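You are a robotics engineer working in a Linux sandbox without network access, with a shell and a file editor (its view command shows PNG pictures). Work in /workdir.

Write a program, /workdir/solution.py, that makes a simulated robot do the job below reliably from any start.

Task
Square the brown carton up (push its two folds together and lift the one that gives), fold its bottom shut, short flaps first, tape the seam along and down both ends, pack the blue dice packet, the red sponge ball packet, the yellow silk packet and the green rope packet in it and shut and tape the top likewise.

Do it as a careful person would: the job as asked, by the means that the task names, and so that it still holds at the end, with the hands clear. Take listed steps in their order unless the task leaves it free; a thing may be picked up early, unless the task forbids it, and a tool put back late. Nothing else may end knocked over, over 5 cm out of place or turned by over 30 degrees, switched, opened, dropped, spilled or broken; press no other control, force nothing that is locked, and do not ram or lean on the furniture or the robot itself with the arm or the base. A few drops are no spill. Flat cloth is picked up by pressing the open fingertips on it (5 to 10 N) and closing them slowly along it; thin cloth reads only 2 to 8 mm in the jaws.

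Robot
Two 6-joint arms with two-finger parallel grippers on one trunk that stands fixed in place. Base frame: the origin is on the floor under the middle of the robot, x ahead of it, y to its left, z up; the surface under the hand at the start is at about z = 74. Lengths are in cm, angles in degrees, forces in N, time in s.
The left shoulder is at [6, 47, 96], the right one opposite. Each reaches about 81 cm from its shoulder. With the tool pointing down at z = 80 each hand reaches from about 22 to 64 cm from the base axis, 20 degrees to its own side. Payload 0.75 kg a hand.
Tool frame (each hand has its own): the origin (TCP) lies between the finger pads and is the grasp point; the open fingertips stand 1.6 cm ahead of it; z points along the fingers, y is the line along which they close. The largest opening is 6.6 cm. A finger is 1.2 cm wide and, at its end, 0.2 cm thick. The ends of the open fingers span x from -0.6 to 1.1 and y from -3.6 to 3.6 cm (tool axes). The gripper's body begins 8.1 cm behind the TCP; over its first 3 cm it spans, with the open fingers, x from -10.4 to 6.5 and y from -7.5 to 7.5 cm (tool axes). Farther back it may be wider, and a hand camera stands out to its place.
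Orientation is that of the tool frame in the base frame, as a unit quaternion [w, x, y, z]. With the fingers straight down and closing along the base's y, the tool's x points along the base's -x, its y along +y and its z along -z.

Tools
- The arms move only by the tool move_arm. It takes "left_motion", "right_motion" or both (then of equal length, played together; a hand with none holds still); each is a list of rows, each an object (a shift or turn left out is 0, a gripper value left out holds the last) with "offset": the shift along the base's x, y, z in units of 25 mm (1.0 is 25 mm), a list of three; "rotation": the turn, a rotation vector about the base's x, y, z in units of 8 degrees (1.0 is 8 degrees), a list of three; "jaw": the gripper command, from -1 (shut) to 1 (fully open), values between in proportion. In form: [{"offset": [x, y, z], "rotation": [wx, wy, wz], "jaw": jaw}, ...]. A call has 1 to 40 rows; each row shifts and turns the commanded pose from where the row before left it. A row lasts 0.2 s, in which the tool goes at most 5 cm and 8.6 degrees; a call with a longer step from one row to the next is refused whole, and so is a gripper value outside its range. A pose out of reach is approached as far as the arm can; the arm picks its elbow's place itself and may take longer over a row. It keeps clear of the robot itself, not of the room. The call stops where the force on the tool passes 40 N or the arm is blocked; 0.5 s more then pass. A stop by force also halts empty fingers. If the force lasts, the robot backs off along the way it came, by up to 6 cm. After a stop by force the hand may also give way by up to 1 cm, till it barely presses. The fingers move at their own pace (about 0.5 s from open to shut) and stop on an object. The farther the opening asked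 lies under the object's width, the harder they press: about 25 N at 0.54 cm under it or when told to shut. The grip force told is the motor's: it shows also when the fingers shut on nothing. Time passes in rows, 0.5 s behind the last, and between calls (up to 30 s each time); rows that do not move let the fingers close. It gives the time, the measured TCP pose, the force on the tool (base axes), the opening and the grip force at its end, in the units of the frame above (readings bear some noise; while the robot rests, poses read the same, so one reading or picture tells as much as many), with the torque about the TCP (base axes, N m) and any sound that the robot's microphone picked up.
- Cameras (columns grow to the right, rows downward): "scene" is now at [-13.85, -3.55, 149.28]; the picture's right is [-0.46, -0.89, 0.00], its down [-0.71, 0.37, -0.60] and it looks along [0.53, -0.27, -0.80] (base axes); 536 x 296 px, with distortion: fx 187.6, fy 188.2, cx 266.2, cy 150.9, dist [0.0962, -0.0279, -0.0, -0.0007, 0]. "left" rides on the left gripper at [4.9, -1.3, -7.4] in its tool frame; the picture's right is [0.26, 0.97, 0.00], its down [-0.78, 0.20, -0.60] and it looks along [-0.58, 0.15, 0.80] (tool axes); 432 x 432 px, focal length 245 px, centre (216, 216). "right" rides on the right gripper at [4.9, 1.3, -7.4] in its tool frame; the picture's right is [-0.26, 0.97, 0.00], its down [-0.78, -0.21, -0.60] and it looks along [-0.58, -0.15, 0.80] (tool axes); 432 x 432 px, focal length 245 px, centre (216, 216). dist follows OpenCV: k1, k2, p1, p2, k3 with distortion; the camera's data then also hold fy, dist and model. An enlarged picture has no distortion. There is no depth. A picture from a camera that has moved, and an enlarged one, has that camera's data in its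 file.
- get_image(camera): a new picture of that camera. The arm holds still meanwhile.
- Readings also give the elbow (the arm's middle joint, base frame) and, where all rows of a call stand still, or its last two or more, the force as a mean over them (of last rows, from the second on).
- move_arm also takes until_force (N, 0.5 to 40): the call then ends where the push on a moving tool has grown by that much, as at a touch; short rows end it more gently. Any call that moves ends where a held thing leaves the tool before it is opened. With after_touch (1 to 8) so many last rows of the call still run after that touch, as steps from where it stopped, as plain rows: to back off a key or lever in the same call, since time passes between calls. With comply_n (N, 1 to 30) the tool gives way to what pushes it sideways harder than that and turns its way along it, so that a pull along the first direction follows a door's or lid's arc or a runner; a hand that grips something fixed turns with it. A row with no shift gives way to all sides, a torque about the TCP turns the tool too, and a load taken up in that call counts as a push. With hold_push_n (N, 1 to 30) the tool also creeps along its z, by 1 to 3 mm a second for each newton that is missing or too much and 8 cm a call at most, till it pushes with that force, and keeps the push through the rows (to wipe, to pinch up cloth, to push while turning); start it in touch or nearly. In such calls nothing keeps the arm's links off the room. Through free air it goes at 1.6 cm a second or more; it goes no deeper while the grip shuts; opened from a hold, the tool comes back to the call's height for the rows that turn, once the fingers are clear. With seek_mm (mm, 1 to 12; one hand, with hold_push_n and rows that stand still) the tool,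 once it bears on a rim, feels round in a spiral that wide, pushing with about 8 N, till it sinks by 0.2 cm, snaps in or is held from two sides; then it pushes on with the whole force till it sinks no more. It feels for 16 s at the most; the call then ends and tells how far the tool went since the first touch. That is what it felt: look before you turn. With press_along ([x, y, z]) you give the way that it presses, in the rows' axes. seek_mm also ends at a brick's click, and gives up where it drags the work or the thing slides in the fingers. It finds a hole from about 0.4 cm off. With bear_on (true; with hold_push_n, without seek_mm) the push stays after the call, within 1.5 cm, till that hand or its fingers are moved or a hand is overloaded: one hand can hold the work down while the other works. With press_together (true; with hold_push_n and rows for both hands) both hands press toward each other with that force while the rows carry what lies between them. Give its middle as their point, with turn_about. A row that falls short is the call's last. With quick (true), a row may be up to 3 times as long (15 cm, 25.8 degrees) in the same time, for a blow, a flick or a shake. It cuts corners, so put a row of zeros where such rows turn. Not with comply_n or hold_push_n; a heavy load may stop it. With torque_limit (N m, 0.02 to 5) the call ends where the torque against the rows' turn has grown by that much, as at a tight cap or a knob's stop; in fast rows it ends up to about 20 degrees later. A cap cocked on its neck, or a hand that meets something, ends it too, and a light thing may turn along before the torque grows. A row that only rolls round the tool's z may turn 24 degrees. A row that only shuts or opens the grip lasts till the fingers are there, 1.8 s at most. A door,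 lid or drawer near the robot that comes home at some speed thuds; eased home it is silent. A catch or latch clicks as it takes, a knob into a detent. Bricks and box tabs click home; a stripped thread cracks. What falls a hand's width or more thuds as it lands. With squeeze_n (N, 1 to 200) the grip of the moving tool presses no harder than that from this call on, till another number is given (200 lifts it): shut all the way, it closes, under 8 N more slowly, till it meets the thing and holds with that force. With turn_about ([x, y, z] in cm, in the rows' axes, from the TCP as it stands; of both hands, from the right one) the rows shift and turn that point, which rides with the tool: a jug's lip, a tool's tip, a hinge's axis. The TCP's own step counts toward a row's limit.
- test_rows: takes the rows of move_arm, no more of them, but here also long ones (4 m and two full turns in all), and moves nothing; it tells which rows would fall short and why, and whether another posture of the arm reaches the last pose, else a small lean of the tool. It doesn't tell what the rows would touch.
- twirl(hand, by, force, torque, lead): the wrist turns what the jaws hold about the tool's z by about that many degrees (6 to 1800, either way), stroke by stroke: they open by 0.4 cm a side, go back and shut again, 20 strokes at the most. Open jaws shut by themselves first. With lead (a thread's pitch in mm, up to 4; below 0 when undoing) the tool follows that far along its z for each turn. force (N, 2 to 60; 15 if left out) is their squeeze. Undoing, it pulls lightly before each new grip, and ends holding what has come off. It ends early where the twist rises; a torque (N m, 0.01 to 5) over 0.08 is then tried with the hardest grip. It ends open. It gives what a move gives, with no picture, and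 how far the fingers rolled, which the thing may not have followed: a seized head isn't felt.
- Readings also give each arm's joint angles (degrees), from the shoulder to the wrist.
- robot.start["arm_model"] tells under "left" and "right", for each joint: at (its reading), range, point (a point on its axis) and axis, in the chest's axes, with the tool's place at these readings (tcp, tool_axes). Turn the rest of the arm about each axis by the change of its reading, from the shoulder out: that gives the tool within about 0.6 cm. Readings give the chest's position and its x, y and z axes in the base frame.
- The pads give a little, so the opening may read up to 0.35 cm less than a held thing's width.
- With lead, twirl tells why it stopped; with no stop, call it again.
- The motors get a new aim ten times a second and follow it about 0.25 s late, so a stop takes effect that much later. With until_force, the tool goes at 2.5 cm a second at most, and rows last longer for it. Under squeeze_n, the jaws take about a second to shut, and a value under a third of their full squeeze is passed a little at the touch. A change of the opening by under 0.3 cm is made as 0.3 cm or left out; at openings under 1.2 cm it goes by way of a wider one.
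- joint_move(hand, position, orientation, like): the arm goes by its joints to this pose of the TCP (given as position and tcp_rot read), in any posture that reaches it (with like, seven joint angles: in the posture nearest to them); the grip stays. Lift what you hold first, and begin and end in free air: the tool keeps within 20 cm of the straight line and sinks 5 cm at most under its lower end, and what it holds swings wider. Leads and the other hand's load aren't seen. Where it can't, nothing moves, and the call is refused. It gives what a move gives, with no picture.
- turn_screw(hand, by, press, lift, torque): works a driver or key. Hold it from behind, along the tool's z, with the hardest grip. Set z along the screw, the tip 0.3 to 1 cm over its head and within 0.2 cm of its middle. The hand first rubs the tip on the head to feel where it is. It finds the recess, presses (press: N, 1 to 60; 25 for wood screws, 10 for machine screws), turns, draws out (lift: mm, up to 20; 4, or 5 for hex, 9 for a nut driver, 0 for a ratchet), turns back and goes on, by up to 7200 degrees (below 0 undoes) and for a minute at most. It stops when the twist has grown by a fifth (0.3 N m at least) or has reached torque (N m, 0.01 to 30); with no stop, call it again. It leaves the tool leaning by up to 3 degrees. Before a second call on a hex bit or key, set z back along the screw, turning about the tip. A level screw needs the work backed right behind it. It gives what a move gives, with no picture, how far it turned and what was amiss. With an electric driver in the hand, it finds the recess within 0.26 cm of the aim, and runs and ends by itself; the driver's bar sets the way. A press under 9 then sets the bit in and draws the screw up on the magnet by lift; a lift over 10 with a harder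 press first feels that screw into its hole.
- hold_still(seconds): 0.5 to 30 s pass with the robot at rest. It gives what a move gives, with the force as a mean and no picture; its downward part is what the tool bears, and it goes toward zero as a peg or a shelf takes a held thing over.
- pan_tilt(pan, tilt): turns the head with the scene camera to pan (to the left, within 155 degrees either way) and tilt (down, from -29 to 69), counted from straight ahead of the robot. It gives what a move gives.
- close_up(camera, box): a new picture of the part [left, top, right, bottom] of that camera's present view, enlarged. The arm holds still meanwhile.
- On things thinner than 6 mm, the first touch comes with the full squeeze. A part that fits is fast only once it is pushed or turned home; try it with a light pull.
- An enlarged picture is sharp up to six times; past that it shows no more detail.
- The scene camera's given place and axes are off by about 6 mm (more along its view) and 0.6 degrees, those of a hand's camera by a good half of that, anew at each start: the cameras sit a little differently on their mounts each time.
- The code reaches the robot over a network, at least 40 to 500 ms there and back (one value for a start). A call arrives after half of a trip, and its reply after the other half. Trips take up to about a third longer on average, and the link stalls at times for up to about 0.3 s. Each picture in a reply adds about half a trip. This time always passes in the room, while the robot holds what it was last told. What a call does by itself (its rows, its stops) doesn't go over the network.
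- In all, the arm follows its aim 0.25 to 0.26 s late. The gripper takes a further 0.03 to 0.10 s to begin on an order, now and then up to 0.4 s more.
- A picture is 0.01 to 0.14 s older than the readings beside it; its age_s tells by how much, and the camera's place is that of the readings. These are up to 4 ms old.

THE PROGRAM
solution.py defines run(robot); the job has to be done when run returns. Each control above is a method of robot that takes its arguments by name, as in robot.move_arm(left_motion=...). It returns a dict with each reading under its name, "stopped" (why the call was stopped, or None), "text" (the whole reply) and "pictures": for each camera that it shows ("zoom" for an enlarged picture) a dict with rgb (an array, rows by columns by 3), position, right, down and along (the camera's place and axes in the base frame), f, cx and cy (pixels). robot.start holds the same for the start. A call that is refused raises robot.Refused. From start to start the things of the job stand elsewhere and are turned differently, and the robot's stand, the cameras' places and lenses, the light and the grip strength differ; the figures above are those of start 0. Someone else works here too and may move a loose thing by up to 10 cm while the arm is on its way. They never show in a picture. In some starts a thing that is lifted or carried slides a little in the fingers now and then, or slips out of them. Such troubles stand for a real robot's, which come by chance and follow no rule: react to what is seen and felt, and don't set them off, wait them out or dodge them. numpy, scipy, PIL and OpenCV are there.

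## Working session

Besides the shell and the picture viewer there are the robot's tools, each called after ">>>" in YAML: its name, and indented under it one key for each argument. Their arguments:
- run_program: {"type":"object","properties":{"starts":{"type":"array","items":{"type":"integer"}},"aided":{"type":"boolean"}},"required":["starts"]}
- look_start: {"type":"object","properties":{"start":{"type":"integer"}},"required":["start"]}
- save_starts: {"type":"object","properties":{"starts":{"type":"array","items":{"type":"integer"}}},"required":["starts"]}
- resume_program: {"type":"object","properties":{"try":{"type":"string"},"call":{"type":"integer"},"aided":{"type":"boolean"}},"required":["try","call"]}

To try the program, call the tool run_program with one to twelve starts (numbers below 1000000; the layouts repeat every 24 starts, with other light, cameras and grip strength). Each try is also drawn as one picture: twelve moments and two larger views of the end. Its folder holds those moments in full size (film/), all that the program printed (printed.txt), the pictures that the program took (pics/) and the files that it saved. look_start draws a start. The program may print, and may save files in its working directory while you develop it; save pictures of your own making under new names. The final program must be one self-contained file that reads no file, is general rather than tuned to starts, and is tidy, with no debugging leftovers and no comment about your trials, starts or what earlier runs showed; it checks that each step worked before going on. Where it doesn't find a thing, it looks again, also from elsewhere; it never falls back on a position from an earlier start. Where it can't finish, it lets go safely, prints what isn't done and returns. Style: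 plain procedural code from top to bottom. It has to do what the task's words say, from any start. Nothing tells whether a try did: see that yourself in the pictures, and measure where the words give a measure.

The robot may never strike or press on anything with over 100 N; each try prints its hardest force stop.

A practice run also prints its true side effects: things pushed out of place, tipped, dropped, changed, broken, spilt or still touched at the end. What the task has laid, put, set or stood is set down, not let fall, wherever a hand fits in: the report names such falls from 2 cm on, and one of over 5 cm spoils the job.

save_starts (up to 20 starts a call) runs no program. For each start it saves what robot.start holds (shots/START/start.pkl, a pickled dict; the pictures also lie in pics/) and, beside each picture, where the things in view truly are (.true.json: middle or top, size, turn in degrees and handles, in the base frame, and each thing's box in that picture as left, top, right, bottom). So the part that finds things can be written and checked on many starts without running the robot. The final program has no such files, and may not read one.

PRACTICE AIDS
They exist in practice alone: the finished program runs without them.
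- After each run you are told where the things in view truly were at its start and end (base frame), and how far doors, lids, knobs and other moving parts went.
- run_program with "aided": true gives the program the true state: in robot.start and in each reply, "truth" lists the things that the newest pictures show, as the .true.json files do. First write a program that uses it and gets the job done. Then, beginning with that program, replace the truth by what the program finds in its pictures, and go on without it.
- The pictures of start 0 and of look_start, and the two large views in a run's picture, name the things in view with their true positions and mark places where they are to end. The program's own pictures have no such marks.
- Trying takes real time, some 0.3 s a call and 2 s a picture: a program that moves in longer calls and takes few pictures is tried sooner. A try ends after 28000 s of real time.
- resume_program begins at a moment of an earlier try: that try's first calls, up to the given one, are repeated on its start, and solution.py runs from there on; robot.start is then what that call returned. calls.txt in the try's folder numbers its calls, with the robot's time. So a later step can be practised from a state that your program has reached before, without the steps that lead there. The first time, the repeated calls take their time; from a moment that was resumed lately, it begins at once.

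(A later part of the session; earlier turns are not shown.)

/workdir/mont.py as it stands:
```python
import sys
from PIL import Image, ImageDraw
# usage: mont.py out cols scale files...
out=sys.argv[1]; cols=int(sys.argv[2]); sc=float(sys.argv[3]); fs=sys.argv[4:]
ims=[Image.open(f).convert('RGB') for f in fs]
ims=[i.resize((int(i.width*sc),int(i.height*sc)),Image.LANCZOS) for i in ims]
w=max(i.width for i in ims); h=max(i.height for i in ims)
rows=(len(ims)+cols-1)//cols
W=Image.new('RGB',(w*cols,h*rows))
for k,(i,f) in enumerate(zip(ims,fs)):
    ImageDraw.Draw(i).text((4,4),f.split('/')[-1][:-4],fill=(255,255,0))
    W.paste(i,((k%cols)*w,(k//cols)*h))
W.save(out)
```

View /workdir/view/a.png

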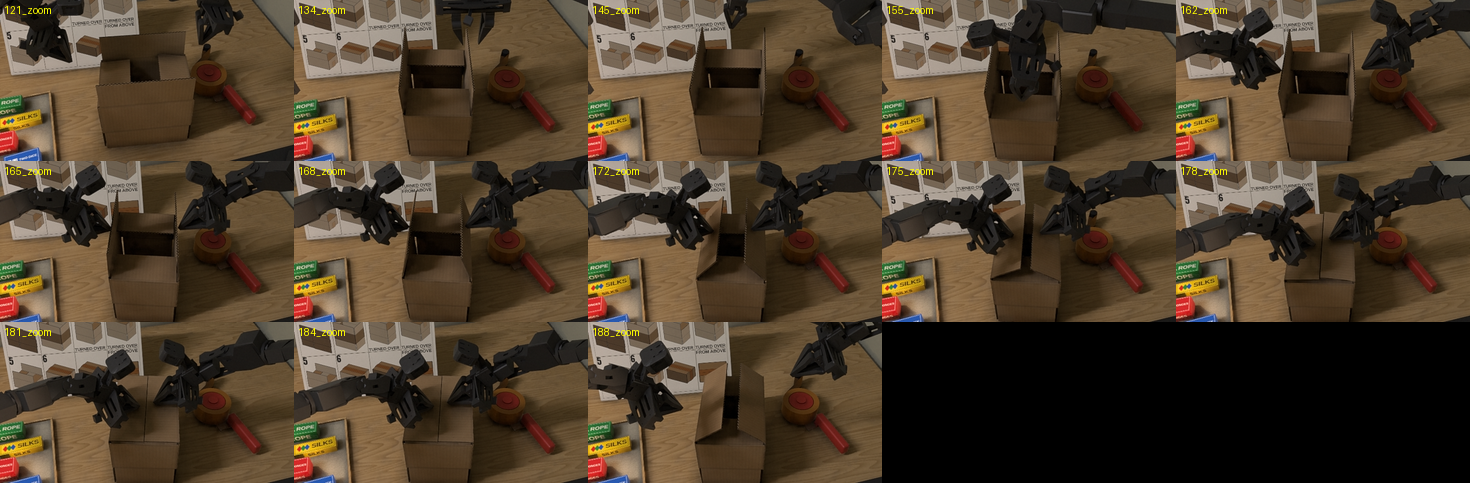

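```bash
cd /workdir; ls; ls dev; cat dev/lib0.py
```

```text
dev
last.sh
log.txt
mont.py
pics
runs
shots
solution.py
start0
view
e1.py
e10.py
e11.py
e12.py
e13.py
e14.py
e15.py
e16.py
e2.py
e3.py
e4.py
e5.py
e6.py
e7.py
e8.py
e9.py
fitk.py
kin.py
lay.py
lib0.py
log.txt
s1.py
s2.py
s3.py
steps.py
viz.py
import numpy as np, json, pickle
from scipy.spatial.transform import Rotation as Rot
np.set_printoptions(precision=1, suppress=True, linewidth=200)
S = {}
def V(*a): return np.array(a, float)
def unit(v): v=np.asarray(v,float); return v/np.linalg.norm(v)
def rot(axis, deg): return Rot.from_rotvec(unit(axis)*np.radians(deg)).as_matrix()
def quat2R(q): return Rot.from_quat([q[1],q[2],q[3],q[0]]).as_matrix()
def R2quat(R): q=Rot.from_matrix(R).as_quat(); return [float(q[3]),float(q[0]),float(q[1]),float(q[2])]
def rotvec(R): return np.degrees(Rot.from_matrix(R).as_rotvec())
def frame(z, y=None, x=None):
    z=unit(z)
    if y is not None:
        y=np.asarray(y,float); y=unit(y-z*(y@z)); return np.column_stack([np.cross(y,z),y,z])
    x=np.asarray(x,float); x=unit(x-z*(x@z)); return np.column_stack([x,np.cross(z,x),z])
DOWN=frame([0,0,-1],y=[0,1,0])
_dat=open('dat.jsonl','w')
def init(robot):
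    S['robot']=robot; S['r']=robot.start; S['T']={}; S['n']=0
    note(robot.start)
    S['cmd']={h:pose(h) for h in ('left','right')}
def note(r):
    if 'left_position' in r: S['r']=r
    for t in r.get('truth') or []: S['T'][t['name']]=t
    return r
def pose(h): return np.array(S['r'][h+'_position'],float), quat2R(S['r'][h+'_tcp_rot'])
def force(h): return np.array(S['r'][h+'_wrist_force'],float)
def show(tag='',hands=('left','right')):
    r=S['r']; s=f"[{S['n']}] {tag} t={r['time_s']}"
    for h in hands:
        p,R=pose(h); cp,cR=S['cmd'][h]
        s+=f" | {h[0]} p{p} e{p-cp} a{np.linalg.norm(rotvec(R@cR.T)):.1f} F{force(h)} g{r[h+'_finger_gap']}"
    if r.get('stopped'): s+=' STOP '+str(r['stopped'])[11:62]
    print(s)
def rows_for(start, wps, counts):
    rows=[]; p0,R0=start
    for (p1,R1,jaw),n in zip(wps,counts):
        d=(p1-p0)/n/2.5; w=rotvec(R1@R0.T)/n/8
        for i in range(n):
            row={'offset':[float(v) for v in d],'rotation':[float(v) for v in w]}
            if jaw is not None: row['jaw']=float(jaw)
            rows.append(row)
        p0,R0=p1,R1
    return rows
def move(left=None, right=None, step=3.0, turn=7.0, still=0, tag='', **kw):
    """each hand: a waypoint (p,R[,jaw]) or a list of them"""
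    plan={}
    for h,w in (('left',left),('right',right)):
        if w is None: continue
        if isinstance(w,tuple): w=[w]
        p0,R0=S['cmd'][h]; out=[]
        for x in w:
            p=p0 if x[0] is None else np.array(x[0],float); R=R0 if len(x)<2 or x[1] is None else x[1]
            out.append((p,R,x[2] if len(x)>2 else None)); p0,R0=p,R
        plan[h]=out
    m=max(len(w) for w in plan.values())
    counts=[1]*m
    for h,w in plan.items():
        while len(w)<m: w.append(w[-1])
        p0,R0=S['cmd'][h]
        for i,(p,R,j) in enumerate(w):
            counts[i]=max(counts[i],int(np.ceil(np.linalg.norm(p-p0)/step-1e-6)),int(np.ceil(np.linalg.norm(rotvec(R@R0.T))/turn-1e-6))); p0,R0=p,R
    rows={h:rows_for(S['cmd'][h],w,counts)+[{'offset':[0,0,0]}]*still for h,w in plan.items()}
    N=sum(counts)+still
    for a in range(0,N,40):
        r=note(S['robot'].move_arm(**{h+'_motion':x[a:a+40] for h,x in rows.items()},**kw)); S['n']+=1
        if r['stopped']: break
    for h,w in plan.items():
        S['cmd'][h]=pose(h) if r['stopped'] or h+' hand out of reach' in r['text'] else (w[-1][0],w[-1][1])
    for h in plan:
        if not r['stopped'] and 'out of reach' not in r['text']: _dat.write(json.dumps([h,list(map(float,S['cmd'][h][0])),S['cmd'][h][1].tolist(),r[h+'_joint angles'],r[h+'_position'],r[h+'_tcp_rot'],r[h+'_wrist_force'],r[h+'_torque']],default=lambda a:a.tolist())+'\n'); _dat.flush()
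    if tag is None: return r
    show(tag,list(plan))
    extra=[l for l in r['text'].split('\n') if not l.startswith(('time_s','left_','right_','chest','head','left joints','right joints','stops so far','stopped in'))]
    if extra: print('     >>',' / '.join(extra))
    return r
def jaw(h, v, rows=3, **kw):
    return move(**{h:(None,None,v)}, still=rows, tag=f'jaw {h} {v}', **kw)
def pic(cam):
    S['n']+=1
    return note(S['robot'].get_image(camera=cam))['pictures'][cam]
def project(c,P):
    d=np.asarray(P,float)-c['position']; z=d@c['along']
    x=(d@c['right'])/z; y=(d@c['down'])/z
    if 'dist' in c:
        k1,k2,p1,p2,k3=c['dist']; r2=x*x+y*y; g=1+k1*r2+k2*r2*r2+k3*r2**3
        x,y=x*g+2*p1*x*y+p2*(r2+2*x*x), y*g+p1*(r2+2*y*y)+2*p2*x*y
    return np.stack([c['cx']+c['f']*x, c['cy']+c.get('fy',c['f'])*y],-1)
def head(P):
    d=np.asarray(P,float)-V(-13,0,149.5)
    S['n']+=2
    note(S['robot'].pan_tilt(pan=float(np.degrees(np.arctan2(d[1],d[0]))),tilt=float(np.degrees(np.arctan2(-d[2],np.hypot(d[0],d[1]))))))
    S['scene']=note(S['robot'].get_image(camera='scene'))['pictures']['scene']
    return S['scene']
def zoom(P,half,c=None,cam='scene'):
    c=c or S['scene']; u,v=project(c,P); w=half*c['f']/((np.asarray(P,float)-c['position'])@c['along'])
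    H,W=c['rgb'].shape[:2]; wu=w*W/H
    S['n']+=1
    return note(S['robot'].close_up(camera=cam,box=[int(max(0,u-wu)),int(max(0,v-w)),int(min(W,u+wu)),int(min(H,v+w))]))['pictures']['zoom']
CAM={'left':(V(4.9,-1.3,-7.4),np.column_stack([unit([.26,.97,0]),unit([-.78,.20,-.60]),unit([-.58,.15,.80])])),
     'right':(V(4.9,1.3,-7.4),np.column_stack([unit([-.26,.97,0]),unit([-.78,-.21,-.60]),unit([-.58,-.15,.80])]))}
def tr(*names):
    for n,t in S['T'].items():
        if any(k in n for k in names):
            print('     T',n.replace('brown carton','bc'),t.get('centre',t.get('top')),*[f'{k}={t[k]}' for k in ('yaw','tilt','now') if k in t])
Z=V(0,0,1)
def tipat(tip,R,off=(0,0,1.6)): return np.asarray(tip,float)-R@np.asarray(off,float)
def tilted(d,deg,roll=0):
    """fingers lean deg from straight down toward the level direction d; the mount (-x) is on d's side"""
    d=unit(d); z=-Z*np.cos(np.radians(deg))+d*np.sin(np.radians(deg))
    R=frame(z,y=np.cross(Z,d))
    return R@rot([0,0,1],roll) if roll else R
def ang():
    o=[]
    for n,t in sorted(S['T'].items()):
        if 'now' in t: o.append(''.join(w[0] for w in n.split()[2:])+f"={t['now']:.0f}")
    c=S['T'].get('brown carton')
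    print('     A',' '.join(o), *( [c['centre'],c['yaw'],c['tilt']] if c else []))
import builtins
_log=open('log.txt','w')
def print(*a):
    builtins.print(*a,file=_log,flush=True)
SH={'left':V(6,47,96),'right':V(6,-47,96)}
def ik(h,p,R,flip=False):
    """joint angles (right-arm signs) and wrist distance"""
    w=np.asarray(p,float)-R[:,2]*19.97-SH[h]
    q0=np.degrees(np.arctan2(w[1],w[0])); r=np.hypot(w[0],w[1]); d=np.hypot(r,w[2])
    a,b=np.hypot(5.96,30),30.0; off=np.degrees(np.arctan2(5.96,30))
    dd=min(d,a+b-1e-6)
    e=np.degrees(np.arccos((dd*dd-a*a-b*b)/(2*a*b)))
    q1=np.degrees(np.arctan2(r,w[2]))-np.degrees(np.arccos((a*a+dd*dd-b*b)/(2*a*dd)))-off
    q3=e+off
    M=(rot(Z,q0)@rot([0,1,0],q1+q3)).T@R
    q5=np.degrees(np.arccos(np.clip(M[2,2],-1,1))); q4=np.degrees(np.arctan2(M[1,2],M[0,2])); q6=np.degrees(np.arctan2(M[2,1],-M[2,0]))
    if flip: q5=-q5; q4=(q4+360)%360-180; q6=(q6+360)%360-180
    return V(q0,q1,q3,q4,q5,q6),d
def joints(h):
    q=np.array(S['r'][h+'_joint angles'])[[0,1,3,4,5,6]]
    return q*(V(-1,1,1,-1,1,-1) if h=='left' else 1)
def sind(a): return np.sin(np.radians(a))
def cosd(a): return np.cos(np.radians(a))
def face(s): return V(-0.55-0.326*s,0,1.6-0.945*s)
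def touch(h,goal,n=14,step=.4):
    last=None
    for k in range(7):
        r=move(**{h:(goal,None)},step=step,until_force=n,tag=None)
        p=pose(h)[0]
        if not r['stopped']: return False
        if last is not None and np.linalg.norm(p-last)<.15: return True
        last=p
    return True
def shift(left=None,right=None,**kw):
    return move(**{h:(S['cmd'][h][0]+np.asarray(d,float),None) for h,d in (('left',left),('right',right)) if d is not None},**kw)
def ylean(d,t,xdir):
    return frame(-Z*cosd(t)+unit(d)*sind(t),x=xdir)
def ck(name):
    pickle.dump({k:v for k,v in S.items() if k not in('robot','r')},open(f'ck_{name}.pkl','wb')); print(f'#### ck {name} at call',S['n'])
def resume(robot,run,name):
    import glob
    S.update(pickle.load(open(glob.glob(f'/workdir/runs/{run:03d}_*/ck_{name}.pkl')[0],'rb'))); S['robot']=robot; S['r']=robot.start
    if 'left_position' not in robot.start: print('no readings')
    note(robot.start)
def wait(s):
    S['n']+=1; note(S['robot'].hold_still(seconds=s))
def settle(tol=.25,tries=3,**goal):
    """goal: hand=(p,R): corrects the command until the readings are there"""
    for k in range(tries):
        fix={}
        for h,(p,R) in goal.items():
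            q,Q=pose(h)
            if np.linalg.norm(p-q)>tol or np.linalg.norm(rotvec(R@Q.T))>1.5:
                fix[h]=(S['cmd'][h][0]+.8*(p-q),Rot.from_rotvec(np.radians(.8*rotvec(R@Q.T))).as_matrix()@S['cmd'][h][1])
        if not fix: return
        move(**fix,tag=None)
def goto(h,p,R,flip=False,tag='goto'):
    q,d=ik(h,p,R,flip); q=q*(V(-1,1,1,-1,1,-1) if h=='left' else 1)
    like=[float(v) for v in (q[0],q[1],0,q[2],q[3],q[4],q[5])]
    S['n']+=1
    r=note(S['robot'].joint_move(hand=h,position=[float(v) for v in p],orientation=R2quat(R),like=like))
    S['cmd'][h]=(np.array(p,float),R)
    if tag is not None: show(tag,[h]); print('     q',joints(h),'want',ik(h,p,R,flip)[0])
    return r
def between(h,a,b,t):
    """pose part way from a to b, with the wrist's roll kept inside its range"""
    flip=joints(h)[4]<0
    (p0,R0),(p1,R1)=a,b
    p=p0+(p1-p0)*t; ax=np.cross(R0[:,2],R1[:,2]); an=np.degrees(np.arctan2(np.linalg.norm(ax),R0[:,2]@R1[:,2]))
    R=(rot(ax,an*t) if an>.01 else np.eye(3))@R0
    q=ik(h,p0,R0,flip)[0][5]*(1-t)+ik(h,p1,R1,flip)[0][5]*t
    return p,R@rot(Z,q-ik(h,p,R,flip)[0][5])
def travel(left=None,right=None,n=6,step=4,turn=8,tag=None,**kw):
    plan={}
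    for h,w in (('left',left),('right',right)):
        if w is None: continue
        if isinstance(w,tuple): w=[w]
        a=S['cmd'][h]; plan[h]=[]
        for x in w:
            b=(a[0] if x[0] is None else np.asarray(x[0],float),a[1] if x[1] is None else x[1])
            plan[h]+=[between(h,a,b,(k+1)/n)+tuple(x[2:]) for k in range(n)]; a=b
    return move(**plan,step=step,turn=turn,tag=tag,**kw)
def gunpose():
    """roller centre and gun axes, from the truth and the closing axis"""
    g=S['T']['red tape gun']; G=V(*g['centre']); d=G-V(*g['handles'][0]); y=pose('right')[1][:,1]
    y=y*S.get('gsign',1); n=unit(np.cross(d,y)); e=unit(d)
    gx=rot(n,-np.degrees(np.arctan2(1.8,9.3)))@e; gy=np.cross(n,gx)
    return G+14.1*gx-5*gy,np.column_stack([gx,gy,n])
def gunin():
    c,G=gunpose(); p,R=pose('right'); S['gun']=(R.T@(c-p),R.T@G)
    print('     G roller',c,'in tool',S['gun'][0],'gx',G[:,0].round(2).tolist(),'gz',G[:,2].round(2).tolist())
def gp(c,th,trav):
    """tool pose that puts the roller's centre at c, the handle leaning th toward the travel"""
    G=rot(np.cross(Z,trav),th)@np.column_stack([-Z,-trav,np.cross(Z,trav)])
    R=G@S['gun'][1].T
    return (c-R@S['gun'][0],R)

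def under(s): return V(0.55+0.326*s,0,1.6-0.945*s)
def track(h,way,mask=V(1,1,0),gain=.7,cap=4,tag=None,each=None,**kw):
    """way: (p,R,push) ; the error along mask is fed back"""
    bias=S['cmd'][h][0]-pose(h)[0]; bias=bias*mask*.5
    for k,(p,R,push) in enumerate(way):
        r=move(**{h:(p+push+bias,R)},tag=tag,**kw)
        if r['stopped']: return False
        bias=bias+gain*(p-pose(h)[0])*mask
        if np.linalg.norm(bias)>cap: bias*=cap/np.linalg.norm(bias)
        if each: each(k)
    return True
def track2(ways,mask=V(1,1,1),gain=.7,cap=4,tag=None,each=None,**kw):
    """ways: hand -> [(p,R[,jaw])]; the error along mask is fed back"""
    bias={h:np.zeros(3) for h in ways}
    for k in range(len(next(iter(ways.values())))):
        r=move(**{h:(w[k][0]+bias[h],)+tuple(w[k][1:]) for h,w in ways.items()},tag=None,**kw)
        if tag is not None: print(f"[{S['n']}]",tag,k,*[f"{h[0]} err{pose(h)[0]-w[k][0]} b{bias[h]} F{force(h)}" for h,w in ways.items()],(r['stopped'] or '')[:50],'REACH' if 'out of reach' in r['text'] else '')
        if r['stopped']: return False
        for h,w in ways.items():
            b=bias[h]+gain*(w[k][0]-pose(h)[0])*mask
            bias[h]=b*min(1,cap/max(1e-6,np.linalg.norm(b)))
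        if each: each(k)
    return True
def az(a): return V(cosd(a),sind(a),0)
def boxpose():
    c=S['T']['brown carton']; u=az(c['yaw']); w=np.cross(Z,u); M=V(*c['centre'])
    lw=S['T']['brown carton left wall']['now']; d=u*cosd(lw)+w*sind(lw)
    return M+d*7.65+Z*5.0,u,w
```

```bash
cd /workdir; cat dev/steps.py; echo ------; cat dev/s1.py; echo ------; cat dev/s3.py; echo -----; cat dev/e14.py; echo -----; cat dev/e16.py; cat last.sh
```

```text
def look(P=None,half=20):
    zoom(S['M'] if P is None else P,half); ang()
def turnbox(goal,yaw):
    M,u,w=boxpose()
    R=tilted(u,0); g=M-w*7.6+Z*6.2
    travel(right=(g+Z*7,R,0.2),left=(V(30,15,108),tilted(az(-55),30))); settle(right=(g+Z*4,R)); shift(right=-Z*4,step=1,tag=None); move(right=(None,None,-1),still=4,tag=None)
    a=yaw-np.degrees(np.arctan2(u[1],u[0]))
    way=[(M+(goal-M)*k+rot(Z,a*k)@(g-M)+Z*(1.2 if k<1 else 0),rot(Z,a*k)@R) for k in np.linspace(0,1,8)]
    move(right=way,step=1.5,still=2,tag=None); move(right=(None,None,0),still=3,tag=None); shift(right=Z*7,tag=None); look()
def tuck(gap=1.2):
    for s in (1,-1):
        M,u,w=boxpose(); R=tilted(w,10); H=M+s*u*10.6
        travel(right=(tipat(H+Z*9,R),R,1)); settle(right=(tipat(H+Z*3,R),R))
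        shift(right=-Z*6.6,step=.8,tag=None)
        move(right=(None,None,gap/3.3-1),still=6,tag=None)
        move(right=(None,None,.6),still=2,tag=None); shift(right=Z*12,step=1.5,tag=None); look()
def longflaps():
    M,u,w=boxpose(); print(M)
    def at(s,x,z):
        R=tilted(az(-75),48) if s>0 else tilted(w,45)
        return (tipat(M+Z*(.2+z)+s*w*(7.6-x),R),R,-1)
    print([ik('left',*at(1,x,z)[:2])[1] for x,z in ((0,5),(5,0))])
    travel(left=at(1,-4,11),right=at(-1,-4,12)); move(left=at(1,-2.5,5),right=at(-1,-2.5,5),tag=None)
    settle(left=at(1,-2,5)[:2],right=at(-1,-2,5)[:2]); look()
    P=[(-1,5),(0,5),(.8,5),(1.6,5),(2.4,4.9),(3.1,4.5),(3.7,3.8),(4.2,3),(4.6,2),(4.8,1),(4.8,.2),(4.8,-.3)]
    track2({h:[at(s,*p) for p in P] for h,s in (('left',1),('right',-1))},cap=6,gain=.6,tag='w',each=lambda k: look() if k%2 else None,step=.7,turn=3)
    wait(3); look()
    shift(left=Z*4+w*4,right=Z*4-w*4,step=1.5,tag=None); shift(left=Z*5+V(-4,6,0),right=Z*8-w*6,tag=None); wait(2); look()
------
def square(C,u,slide=8,dbg=True):
    w=np.cross(Z,u); FL=C-11*u; FR=C+26*u
    def look(t=''):
        if dbg: zoom(C+Z*7+u*7,21); ang()
    def RL(t): return ylean(u,t,-w)
    ol=V(0,0.2*np.sign(RL(32)[:,1]@u),1.6)
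    RR=tilted(-u,0)
    pl=tipat(FL-1.0*u+Z*.4,RL(32),ol); pr=tipat(FR+1.3*u+Z*.3,RR,face(0))
    move(left=(pl+Z*9,RL(32),-1),right=(pr+Z*9,RR,1),tag=None)
    head(C+7*u)
    move(left=(pl+Z*1.5,RL(32)),right=(pr+Z*1.0,RR),tag=None)
    touch('left',pl-Z*1.5,12); touch('right',pr-Z*1.5,20)
    pl=pose('left')[0]; pr=pose('right')[0]
    move(left=(pl+u*2.2-Z*.2,RL(32)),right=(pr-u*3.6,RR),step=.5)
    L=pose('left')[0]+pose('left')[1]@ol; Rt=pose('right')[0]+pose('right')[1]@face(0)
    print('span',np.linalg.norm(L-Rt))
    L0=pl+RL(32)@ol+u*2.2-Z*.2; R0=pr+RR@face(0)-u*3.6
    def both(a,s,ease,down,tr,tl=32,h=0,**kw):
        R=tilted(-u,tr)
        tipR=R0+u*(15*cosd(a)-15+s+ease)+Z*(15*sind(a)-.5-down)
        tipL=L0+u*(s+h/np.tan(np.radians(a)))+Z*h
        return move(left=(tipat(tipL,RL(tl),ol),RL(tl)),right=(tipat(tipR,R,face(0)),R),tag=str(a),**kw)
    both(13,0,0,0,0,step=.4,still=6); look()
    both(28,0,0,0,0,step=.5); look()
    both(45,.3*slide,.5,.5,-3,step=.7); 
    both(60,.65*slide,.8,1.2,-8,step=.7); look()
    both(76,slide,1.0,2.2,-15,34,step=.7); look()
    both(78,slide,1.0,2.5,-18,45,3,step=.7,turn=3); look()
    both(85,slide,1.0,2.8,-20,58,6,step=.7,turn=3); look()
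    both(100,slide,1.0,2.8,-20,58,6,step=.7,turn=3); look()
    ck('held')
    shift(left=-u*7+Z*3,step=1); shift(left=-u*8+Z*10,tag=None); look()
    def arc(a,ease,down,tr=-20,**kw):
        R=tilted(-u,tr); tipR=R0+u*(15*cosd(a)-15+slide+ease)+Z*(15*sind(a)-.5-down)
        return move(right=(tipat(tipR,R,face(0)),R),tag=str(a),step=.8,**kw)
    for a,e,d in ((112,1.3,2.5),(124,1.6,2.0),(136,2,1.6),(147,2,1.4)): arc(a,e,d); look()
    for a,e,d in ((130,3.5,.5),(110,4,.3),(90,5,0)): arc(a,e,d)
    look()
    shift(right=u*4+Z*8,tag=None); wait(5); look()
    ck('square')
def run(robot):
    init(robot)
    c=S['T']['brown carton']; C=V(*c['centre']); C[2]=74
    square(C,rot(Z,c['yaw'])[:,0])
------
def standup(M,u,goal,reach=12.45,dbg=True,a0=22,side=1):
    """M: middle of the wall band of the lying tube; the near end goes up"""
    w=np.cross(Z,u)
    def look(t=''):
        if dbg: zoom(M+Z*6,25); ang()
    def RT(a): return frame(w*cosd(a)-Z*sind(a),x=side*u)
    g=-w*(reach-1.6)+Z*7.65
    R=RT(a0)
    print('ik',ik('right',M+g,R),ik('right',goal+Z*23+w*7.65,RT(90)))
    move(right=(M+g+Z*18-w*3,RT(60),1),tag=None)
    move(right=(M+g-w*5.5+Z*3,R),tag='pre')
    settle(right=(M+g-w*4+Z*1.5,R)); head(M); look()
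    shift(right=w*4-Z*1.5,step=1); look()
    jaw('right',-1,5); look()
    corners=[(a,b) for a in(-reach,12.45) for b in(-7.85,7.85)]
    way=[]
    for k,a in enumerate(np.linspace(10,90,9)):
        B=rot(-u,a)
        low=max(-(B@(w*c[0]+Z*c[1]))[2] for c in corners)
        c=M+(goal-M)*(a/90); c[2]=74+low+(0.6 if a<90 else 0.2)
        way.append((c+B@g,RT(max(a,a0))))
    move(right=way[:3],step=1.5,turn=5); look()
    move(right=way[3:6],step=1.5,turn=5); look()
    move(right=way[6:],step=1.5,turn=5,still=2); look()
    jaw('right',0.3,3); shift(right=Z*10,tag=None); look()
def run(robot):
    resume(robot,20,'square')
    c=S['T']['brown carton']; u=rot(Z,c['yaw'])[:,0]; M=V(*c['centre'][:2],81.85)
    standup(M,u,V(40,-15,0))
    tr('carton')
    ck('stood')
-----
def run(robot):
    resume(robot,25,'stood')
    M=V(40,-14.4,91.6); head(M); u=rot(Z,-98)[:,0]; w=np.cross(Z,u)
    def look(t=''):
        zoom(M,20); ang()
    def at(s,a,r,off=.3):
        n=-s*u; R=tilted(n,np.interp(a,(0,60,135),(40,36,28) if s<0 else (30,28,12)))
        return (tipat(M+s*u*11.1+r*(Z*cosd(a)+n*sind(a))+off*(-n*cosd(a)+Z*sind(a)),R,under(0) if a>50 else face(0)),R,-1)
    travel(left=at(-1,0,13,3),right=at(1,0,13,3)); move(left=at(-1,0,5.5,2),right=at(1,0,5.5,2),tag=None)
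    settle(left=at(-1,0,5.5,1.5)[:2],right=at(1,0,5.5,1.5)[:2]); look()
    A=[0,8,16,26,37,48,60,72,84,96,108,120,130,138,138]
    track2({h:[at(s,a,np.interp(a,(0,60,135),(5.5,5.3,4.6))) for a in A] for h,s in (('left',-1),('right',1))},tag='w',each=lambda k: look() if k%2==0 else None,step=.7,turn=3)
    wait(3); look()
    shift(left=Z*6,right=Z*6,step=1.5,tag=None); shift(left=Z*6-u*8,right=Z*8+u*5,tag=None); wait(2); look()
    ck('short')
-----
def run(robot):
    resume(robot,32,'short')
    S['M']=V(42,-14,91.6); head(S['M'])
    turnbox(S['M'],-10); tuck(); ck('tucked'); longflaps(); ck('long')
#!/bin/bash
# usage: last.sh [cols] [scale] [glob] : prints the log of the newest try and tiles its pictures
d=${D:-$(ls -d /workdir/runs/* | tail -1)}
echo $d; [ -z "$NOLOG" ] && cat $d/log.txt | cut -c1-220; tail -n 12 $d/printed.txt
python3 /workdir/mont.py /workdir/view/a.png ${1:-3} ${2:-1} $(ls $d/pics/${3:-*}.png | grep -v '/000_' | grep -v scene)
```

```bash
cd /workdir; cat dev/e5.py; echo ----; cat dev/e15.py; ls runs; ls runs/035*/ runs/035*/pics; cat shots/21/pics/*scene*.true.json | head -c 3500
```

```text
def run(robot):
    init(robot)
    g=S['T']['red tape gun']; G=V(*g['centre']); RG=rot(Z,g['yaw']); gx,gy=RG[:,0],RG[:,1]
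    Hd=G+RG@V(-10.5,-1.8,0)
    R=tilted(gx,0)
    move(left=([30,35,108],DOWN), right=(Hd+Z*14,R))
    head(G+Z*10); 
    move(right=(Hd-R[:,2]*5,R))
    move(right=(Hd+R[:,2]*0.9,R),step=1)
    jaw('right',-1,6); tr('gun'); print(S['r']['right_finger_force'])
    T=G+gx*15; T[2]=74
    for a in (20,40,55):
        move(right=(T+rot(gy,a)@(Hd-T),R),step=1.5,still=2); zoom(G+Z*10,20); tr('gun')
    p=S['cmd']['right'][0]
    move(right=(p+Z*5,R),step=1,still=5); zoom(G+Z*14,20); tr('gun');pic('right')
    for a in (15,30,45):
        move(right=(p+Z*7,tilted(gx,a)),step=1,turn=3,still=5); zoom(G+Z*14,20); tr('gun');pic('right')
----
def run(robot):
    init(robot)
    head(V(40,-15,85)); gunin()
    w=rot(Z,2)[:,0]; c=V(37.3,-0.7,76.2)+w*3
    RL=tilted([0.7,-.7,0],45)
    travel(left=(tipat([50,4,84],RL),RL,-1)); move(left=(tipat([48.5,4,73.5],RL),RL,-1),step=.7)
    def look(h=14,P=None): zoom((c if P is None else P)+Z*h*.5,h); gunin()
    travel(right=gp(c+Z*7,10,-w),step=1.5,turn=4,still=2,tag='over'); head(c); gunin()
    settle(right=gp(c+Z*2,10,-w)); look()
    settle(right=gp(c+Z*.7,10,-w)); look()
    shift(right=-Z*1,step=.3,still=5); look()
    shift(right=-Z*1,step=.3,still=5); look()
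    for k in (1,2,3):
        shift(right=-w*4,step=.5); look(14,c-w*2*k)
    shift(right=Z*4,step=.5); look(12,c-w*6)
    shift(right=Z*6+V(0,-8,0),step=1); look(10,c-w*6)
003_start1
004_start21
005_start21
006_start21
007_start21
008_start21
009_start21
010_start21
011_start21
012_start21
013_start21
014_start21
015_start21
016_start21
017_start21
018_start21
019_start21
020_start21
021_start21
022_start21
023_start21
024_start21
025_start21
026_start21
027_start21
028_start21
029_start21
030_start21
031_start21
032_start21
033_start21
034_start21
035_start21
runs/035_start21/:
calls.txt
ck_long.pkl
ck_tucked.pkl
dat.jsonl
film
film.png
log.txt
pics
printed.txt
solution.py

runs/035_start21/pics:
121_zoom.json
121_zoom.png
123_scene.json
123_scene.png
134_zoom.json
134_zoom.png
145_zoom.json
145_zoom.png
155_zoom.json
155_zoom.png
162_zoom.json
162_zoom.png
165_zoom.json
165_zoom.png
168_zoom.json
168_zoom.png
172_zoom.json
172_zoom.png
175_zoom.json
175_zoom.png
178_zoom.json
178_zoom.png
181_zoom.json
181_zoom.png
184_zoom.json
184_zoom.png
188_zoom.json
188_zoom.png
{"time_s": 0.0, "things": [{"name": "brown carton", "centre": [37.4, -4.2, 74.2], "size": [22.0, 10.1, 0.4], "yaw": -88.0, "tilt": 0, "foot_top_z": [74.0, 74.3]}, {"name": "blue dice packet", "centre": [34.2, 18.6, 76.0], "size": [8.5, 4.2, 2.8], "yaw": -86.0, "tilt": 0, "foot_top_z": [74.6, 77.4], "box": [168, 135, 196, 153]}, {"name": "brown carton inside", "top": [33.0, -4.3, 81.8], "size": [20.8, 13.8], "yaw": -88.0}, {"name": "red sponge ball packet", "centre": [40.6, 24.2, 76.5], "size": [7.8, 4.6, 3.8], "yaw": -91.0, "tilt": 0, "foot_top_z": [74.6, 78.4], "box": [151, 122, 178, 140]}, {"name": "yellow silk packet", "centre": [47.3, 19.4, 75.8], "size": [11.0, 3.6, 2.4], "yaw": -87.0, "tilt": 0, "foot_top_z":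 [74.6, 77.0], "box": [163, 107, 195, 123]}, {"name": "green rope packet", "centre": [53.5, 23.5, 76.3], "size": [9.5, 4.0, 3.4], "yaw": -92.0, "tilt": 0, "foot_top_z": [74.6, 78.0], "box": [152, 96, 181, 112]}, {"name": "brown carton left bottom flap", "centre": [28.8, -1.0, 74.8], "handles": [[25.9, -3.5, 74.9]], "moves": "turns", "axis": [0.04, -1.0, 0.03], "pivot": [32.6, -0.8, 74.8], "now": 0.0, "shut_open": [90.0, 0.0], "box": [219, 137, 261, 164]}, {"name": "brown carton front bottom flap", "centre": [28.5, -4.5, 74.2], "handles": [[25.4, -1.0, 74.2]], "moves": "turns", "axis": [-0.04, 1.0, 0.0], "pivot": [32.4, -4.4, 74.2], "now": 0.0, "shut_open": [90.0, 0.0], "box": [222, 138, 280, 165]}, {"name": "stock tray", "centre": [43.7, 21.3, 74.6], "size": [21.0, 27.0, 1.3], "yaw": -89.0, "tilt": 0, "foot_top_z": [74.0, 75.3], "box": [143, 94, 207, 164]}, {"name": "brown carton left wall", "centre": [37.3, -0.7, 74.8], "moves": "turns", "axis": [-1.0, -0.04, 0.0], "pivot": [37.6, -8.2, 74.9], "now": 2.0, "shut_open": [90.0, 0.0], "box": [214, 117, 257, 145]}, {"name": "brown carton back bottom flap", "centre": [29.1, -19.5, 75.1], "handles": [[26.2, -23.2, 75.1]], "moves": "turns", "axis": [0.04, -1.0, 0.0], "pivot": [32.9, -19.3, 75.1], "now": 0.0, "shut_open": [90.0, 0.0], "box": [259, 126, 321, 155]}, {"name": "brown carton back wall", "centre": [38.0, -19.2, 75.1], "moves": "turns", "axis": [-1.0, -0.04, 0.0], "pivot": [38.3, -30.2, 74.9], "now": 178.0, "shut_open": [90.0, 0.0], "box": [252, 105, 315, 137]}, {"name": "brown carton left top flap", "centre": [45.8, -0.4, 74.8], "handles": [[48.7, -0.3, 74.8]], "moves": "turns", "axis": [-0.04, 1.0, -0.03], "pivot": [42.0, -0.5, 74.8], "now": 0.0, "shut_open": [90.0, 0.0], "box": [213, 102, 252, 125]}, {"name": "brown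 carton front top flap", "centre": [46.3, -3.9, 74.2], "handles": [[49.3, -3.8, 74.2]], "moves": "turns", "axis": [0.04, -1.0, 0.0], "pivot": [42.5, -4.0, 74.2], "now": 0.0, "shut_open": [90.0, 0.0], "box": [248, 102, 253, 116]}, {"name": "brown carton back top flap", "centre": [46.8, -18.8, 75.1], "handles": [[49.8, -18.7, 75.1]], "moves": "turns", "axis": [-0.04, 1.0, 0.0], "pivot": [43.0, -19.0, 75.1], "now": 0.0, "shut_open": [90.0, 0.0], "box": [249, 92, 306, 116]}, {"name": "red tape gun", "centre": [44.3, -37.6, 76.9], "size": [30.7, 12.5, 5.8], "yaw": 12.0, "tilt": 0, "foot_top_z": [74.0, 79.8], "handles": [[35.5, -41.2, 76.9]], "box": [304, 63, 354, 129]}]}
```

```bash
cd /workdir; python3 dev/lay.py
```

```text
0 C [ 41. -26.] -71 FL [ 38. -16.] dL 70 azL -63 FR [ 50. -51.] dR 44 pk 10 gun [ 48. -57.] 7.0 tray [41.  6.] -99.0
1 C [ 44. -14.] -91 FL [44. -3.] dL 62 azL -53 FR [ 43. -40.] dR 38 pk 7 gun [ 54. -47.] 3.0 tray [50. 16.] 1.0
2 C [49. -2.] -88 FL [49.  9.] dL 57 azL -41 FR [ 50. -27.] dR 48 pk 8 gun [0 0] None tray [50. 24.] -85.0
3 C [ 43. -12.] -89 FL [43. -1.] dL 61 azL -52 FR [ 44. -38.] dR 39 pk 8 gun [ 51. -48.] 29.0 tray [48. 16.] 102.0
4 C [ 35. -14.] -7 FL [ 24. -13.] dL 63 azL -73 FR [ 61. -18.] dR 62 pk -29 gun [ 44. -44.] 17.0 tray [48. 14.] 0.0
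5 C [47. -9.] -96 FL [48.  2.] dL 62 azL -47 FR [ 45. -35.] dR 40 pk 9 gun [0 0] None tray [50. 18.] -96.0
6 C [ 45. -10.] -117 FL [50. -1.] dL 65 azL -47 FR [ 33. -34.] dR 31 pk 4 gun [ 51. -43.] 8.0 tray [44. 20.] 175.0
7 C [ 43. -17.] -90 FL [43. -6.] dL 65 azL -55 FR [ 43. -43.] dR 37 pk 9 gun [0 0] None tray [49. 10.] 89.0
8 C [ 39. -13.] -72 FL [35. -2.] dL 57 azL -59 FR [ 47. -38.] dR 42 pk 7 gun [ 48. -50.] 11.0 tray [40. 16.] -97.0
9 C [ 48. -22.] -90 FL [ 48. -11.] dL 72 azL -54 FR [ 48. -48.] dR 42 pk 5 gun [ 56. -58.] 10.0 tray [0 0] None
10 C [ 48. -25.] -85 FL [ 47. -14.] dL 74 azL -56 FR [ 50. -51.] dR 44 pk 13 gun [0 0] None tray [56.  8.] -94.0
11 C [44. -9.] -76 FL [42.  2.] dL 58 azL -52 FR [ 51. -34.] dR 47 pk 5 gun [0 0] None tray [52. 18.] 77.0
12 C [ 52. -21.] -102 FL [ 54. -10.] dL 75 azL -50 FR [ 47. -47.] dR 41 pk 7 gun [0 0] None tray [0 0] None
13 C [ 40. -16.] -116 FL [44. -6.] dL 65 azL -54 FR [ 28. -39.] dR 24 pk 2 gun [ 48. -46.] 9.0 tray [39. 13.] 105.0
14 C [ 41. -16.] -104 FL [44. -5.] dL 64 azL -54 FR [ 35. -41.] dR 29 pk 14 gun [0 0] None tray [0 0] None
15 C [ 39. -14.] 16 FL [ 29. -17.] dL 68 azL -71 FR [64. -7.] dR 70 pk -38 gun [ 48. -48.] 16.0 tray [44. 17.] -97.0
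16 C [ 46. -17.] -57 FL [40. -8.] dL 64 azL -59 FR [ 60. -39.] dR 54 pk 4 gun [ 52. -51.] 10.0 tray [44. 10.] -87.0
17 C [ 38. -18.] -62 FL [33. -8.] dL 62 azL -64 FR [ 50. -41.] dR 44 pk 3 gun [ 48. -54.] 5.0 tray [43. 10.] 102.0
18 C [44. -9.] -97 FL [45.  2.] dL 60 azL -49 FR [ 41. -35.] dR 37 pk 9 gun [0 0] None tray [50. 21.] 102.0
19 C [ 44. -25.] -111 FL [ 48. -14.] dL 75 azL -55 FR [ 35. -49.] dR 29 pk 11 gun [ 51. -58.] 11.0 tray [37. 14.] -3.0
20 C [ 39. -12.] -90 FL [39. -1.] dL 58 azL -55 FR [ 39. -38.] dR 35 pk 7 gun [ 43. -49.] 13.0 tray [40. 14.] -90.0
21 C [37. -4.] -88 FL [37.  7.] dL 51 azL -52 FR [ 38. -30.] dR 36 pk 7 gun [ 44. -38.] 12.0 tray [44. 21.] -89.0
22 C [ 38. -12.] -90 FL [38. -1.] dL 58 azL -56 FR [ 38. -38.] dR 33 pk 11 gun [0 0] None tray [39. 18.] -90.0
23 C [42. -8.] -88 FL [41.  3.] dL 56 azL -51 FR [ 43. -34.] dR 39 pk 7 gun [ 49. -41.] 22.0 tray [45. 19.] -91.0
```

```bash
cd /workdir; ls runs/010*/pics runs/011*/pics runs/034*/pics runs/033*/pics| head -80; python3 mont.py view/a.png 3 1 $(ls runs/010*/pics/*.png | grep -v 000_ | head -9)
```

```text
runs/010_start21/pics:
000_left.json
000_left.png
000_right.json
000_right.png
000_scene.json
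000_scene.png
003_scene.json
003_scene.png
009_zoom.json
009_zoom.png
011_zoom.json
011_zoom.png
014_zoom.json
014_zoom.png
016_zoom.json
016_zoom.png
017_right.json
017_right.png
020_zoom.json
020_zoom.png
021_right.json
021_right.png
023_zoom.json
023_zoom.png
024_right.json
024_right.png
027_zoom.json
027_zoom.png
028_right.json
028_right.png

runs/011_start21/pics:
022_scene.json
022_scene.png
024_zoom.json
024_zoom.png
026_zoom.json
026_zoom.png
029_zoom.json
029_zoom.png
031_zoom.json
031_zoom.png
033_zoom.json
033_zoom.png
036_zoom.json
036_zoom.png
038_zoom.json
038_zoom.png
040_zoom.json
040_zoom.png

runs/033_start21/pics:
120_zoom.json
120_zoom.png
123_scene.json
123_scene.png
134_zoom.json
134_zoom.png
140_zoom.json
140_zoom.png
142_zoom.json
142_zoom.png
145_zoom.json
145_zoom.png
149_zoom.json
149_zoom.png
152_zoom.json
152_zoom.png
157_zoom.json
157_zoom.png

runs/034_start21/pics:
135_zoom.json
135_zoom.png
137_scene.json
137_scene.png
144_zoom.json
144_zoom.png
147_zoom.json
```

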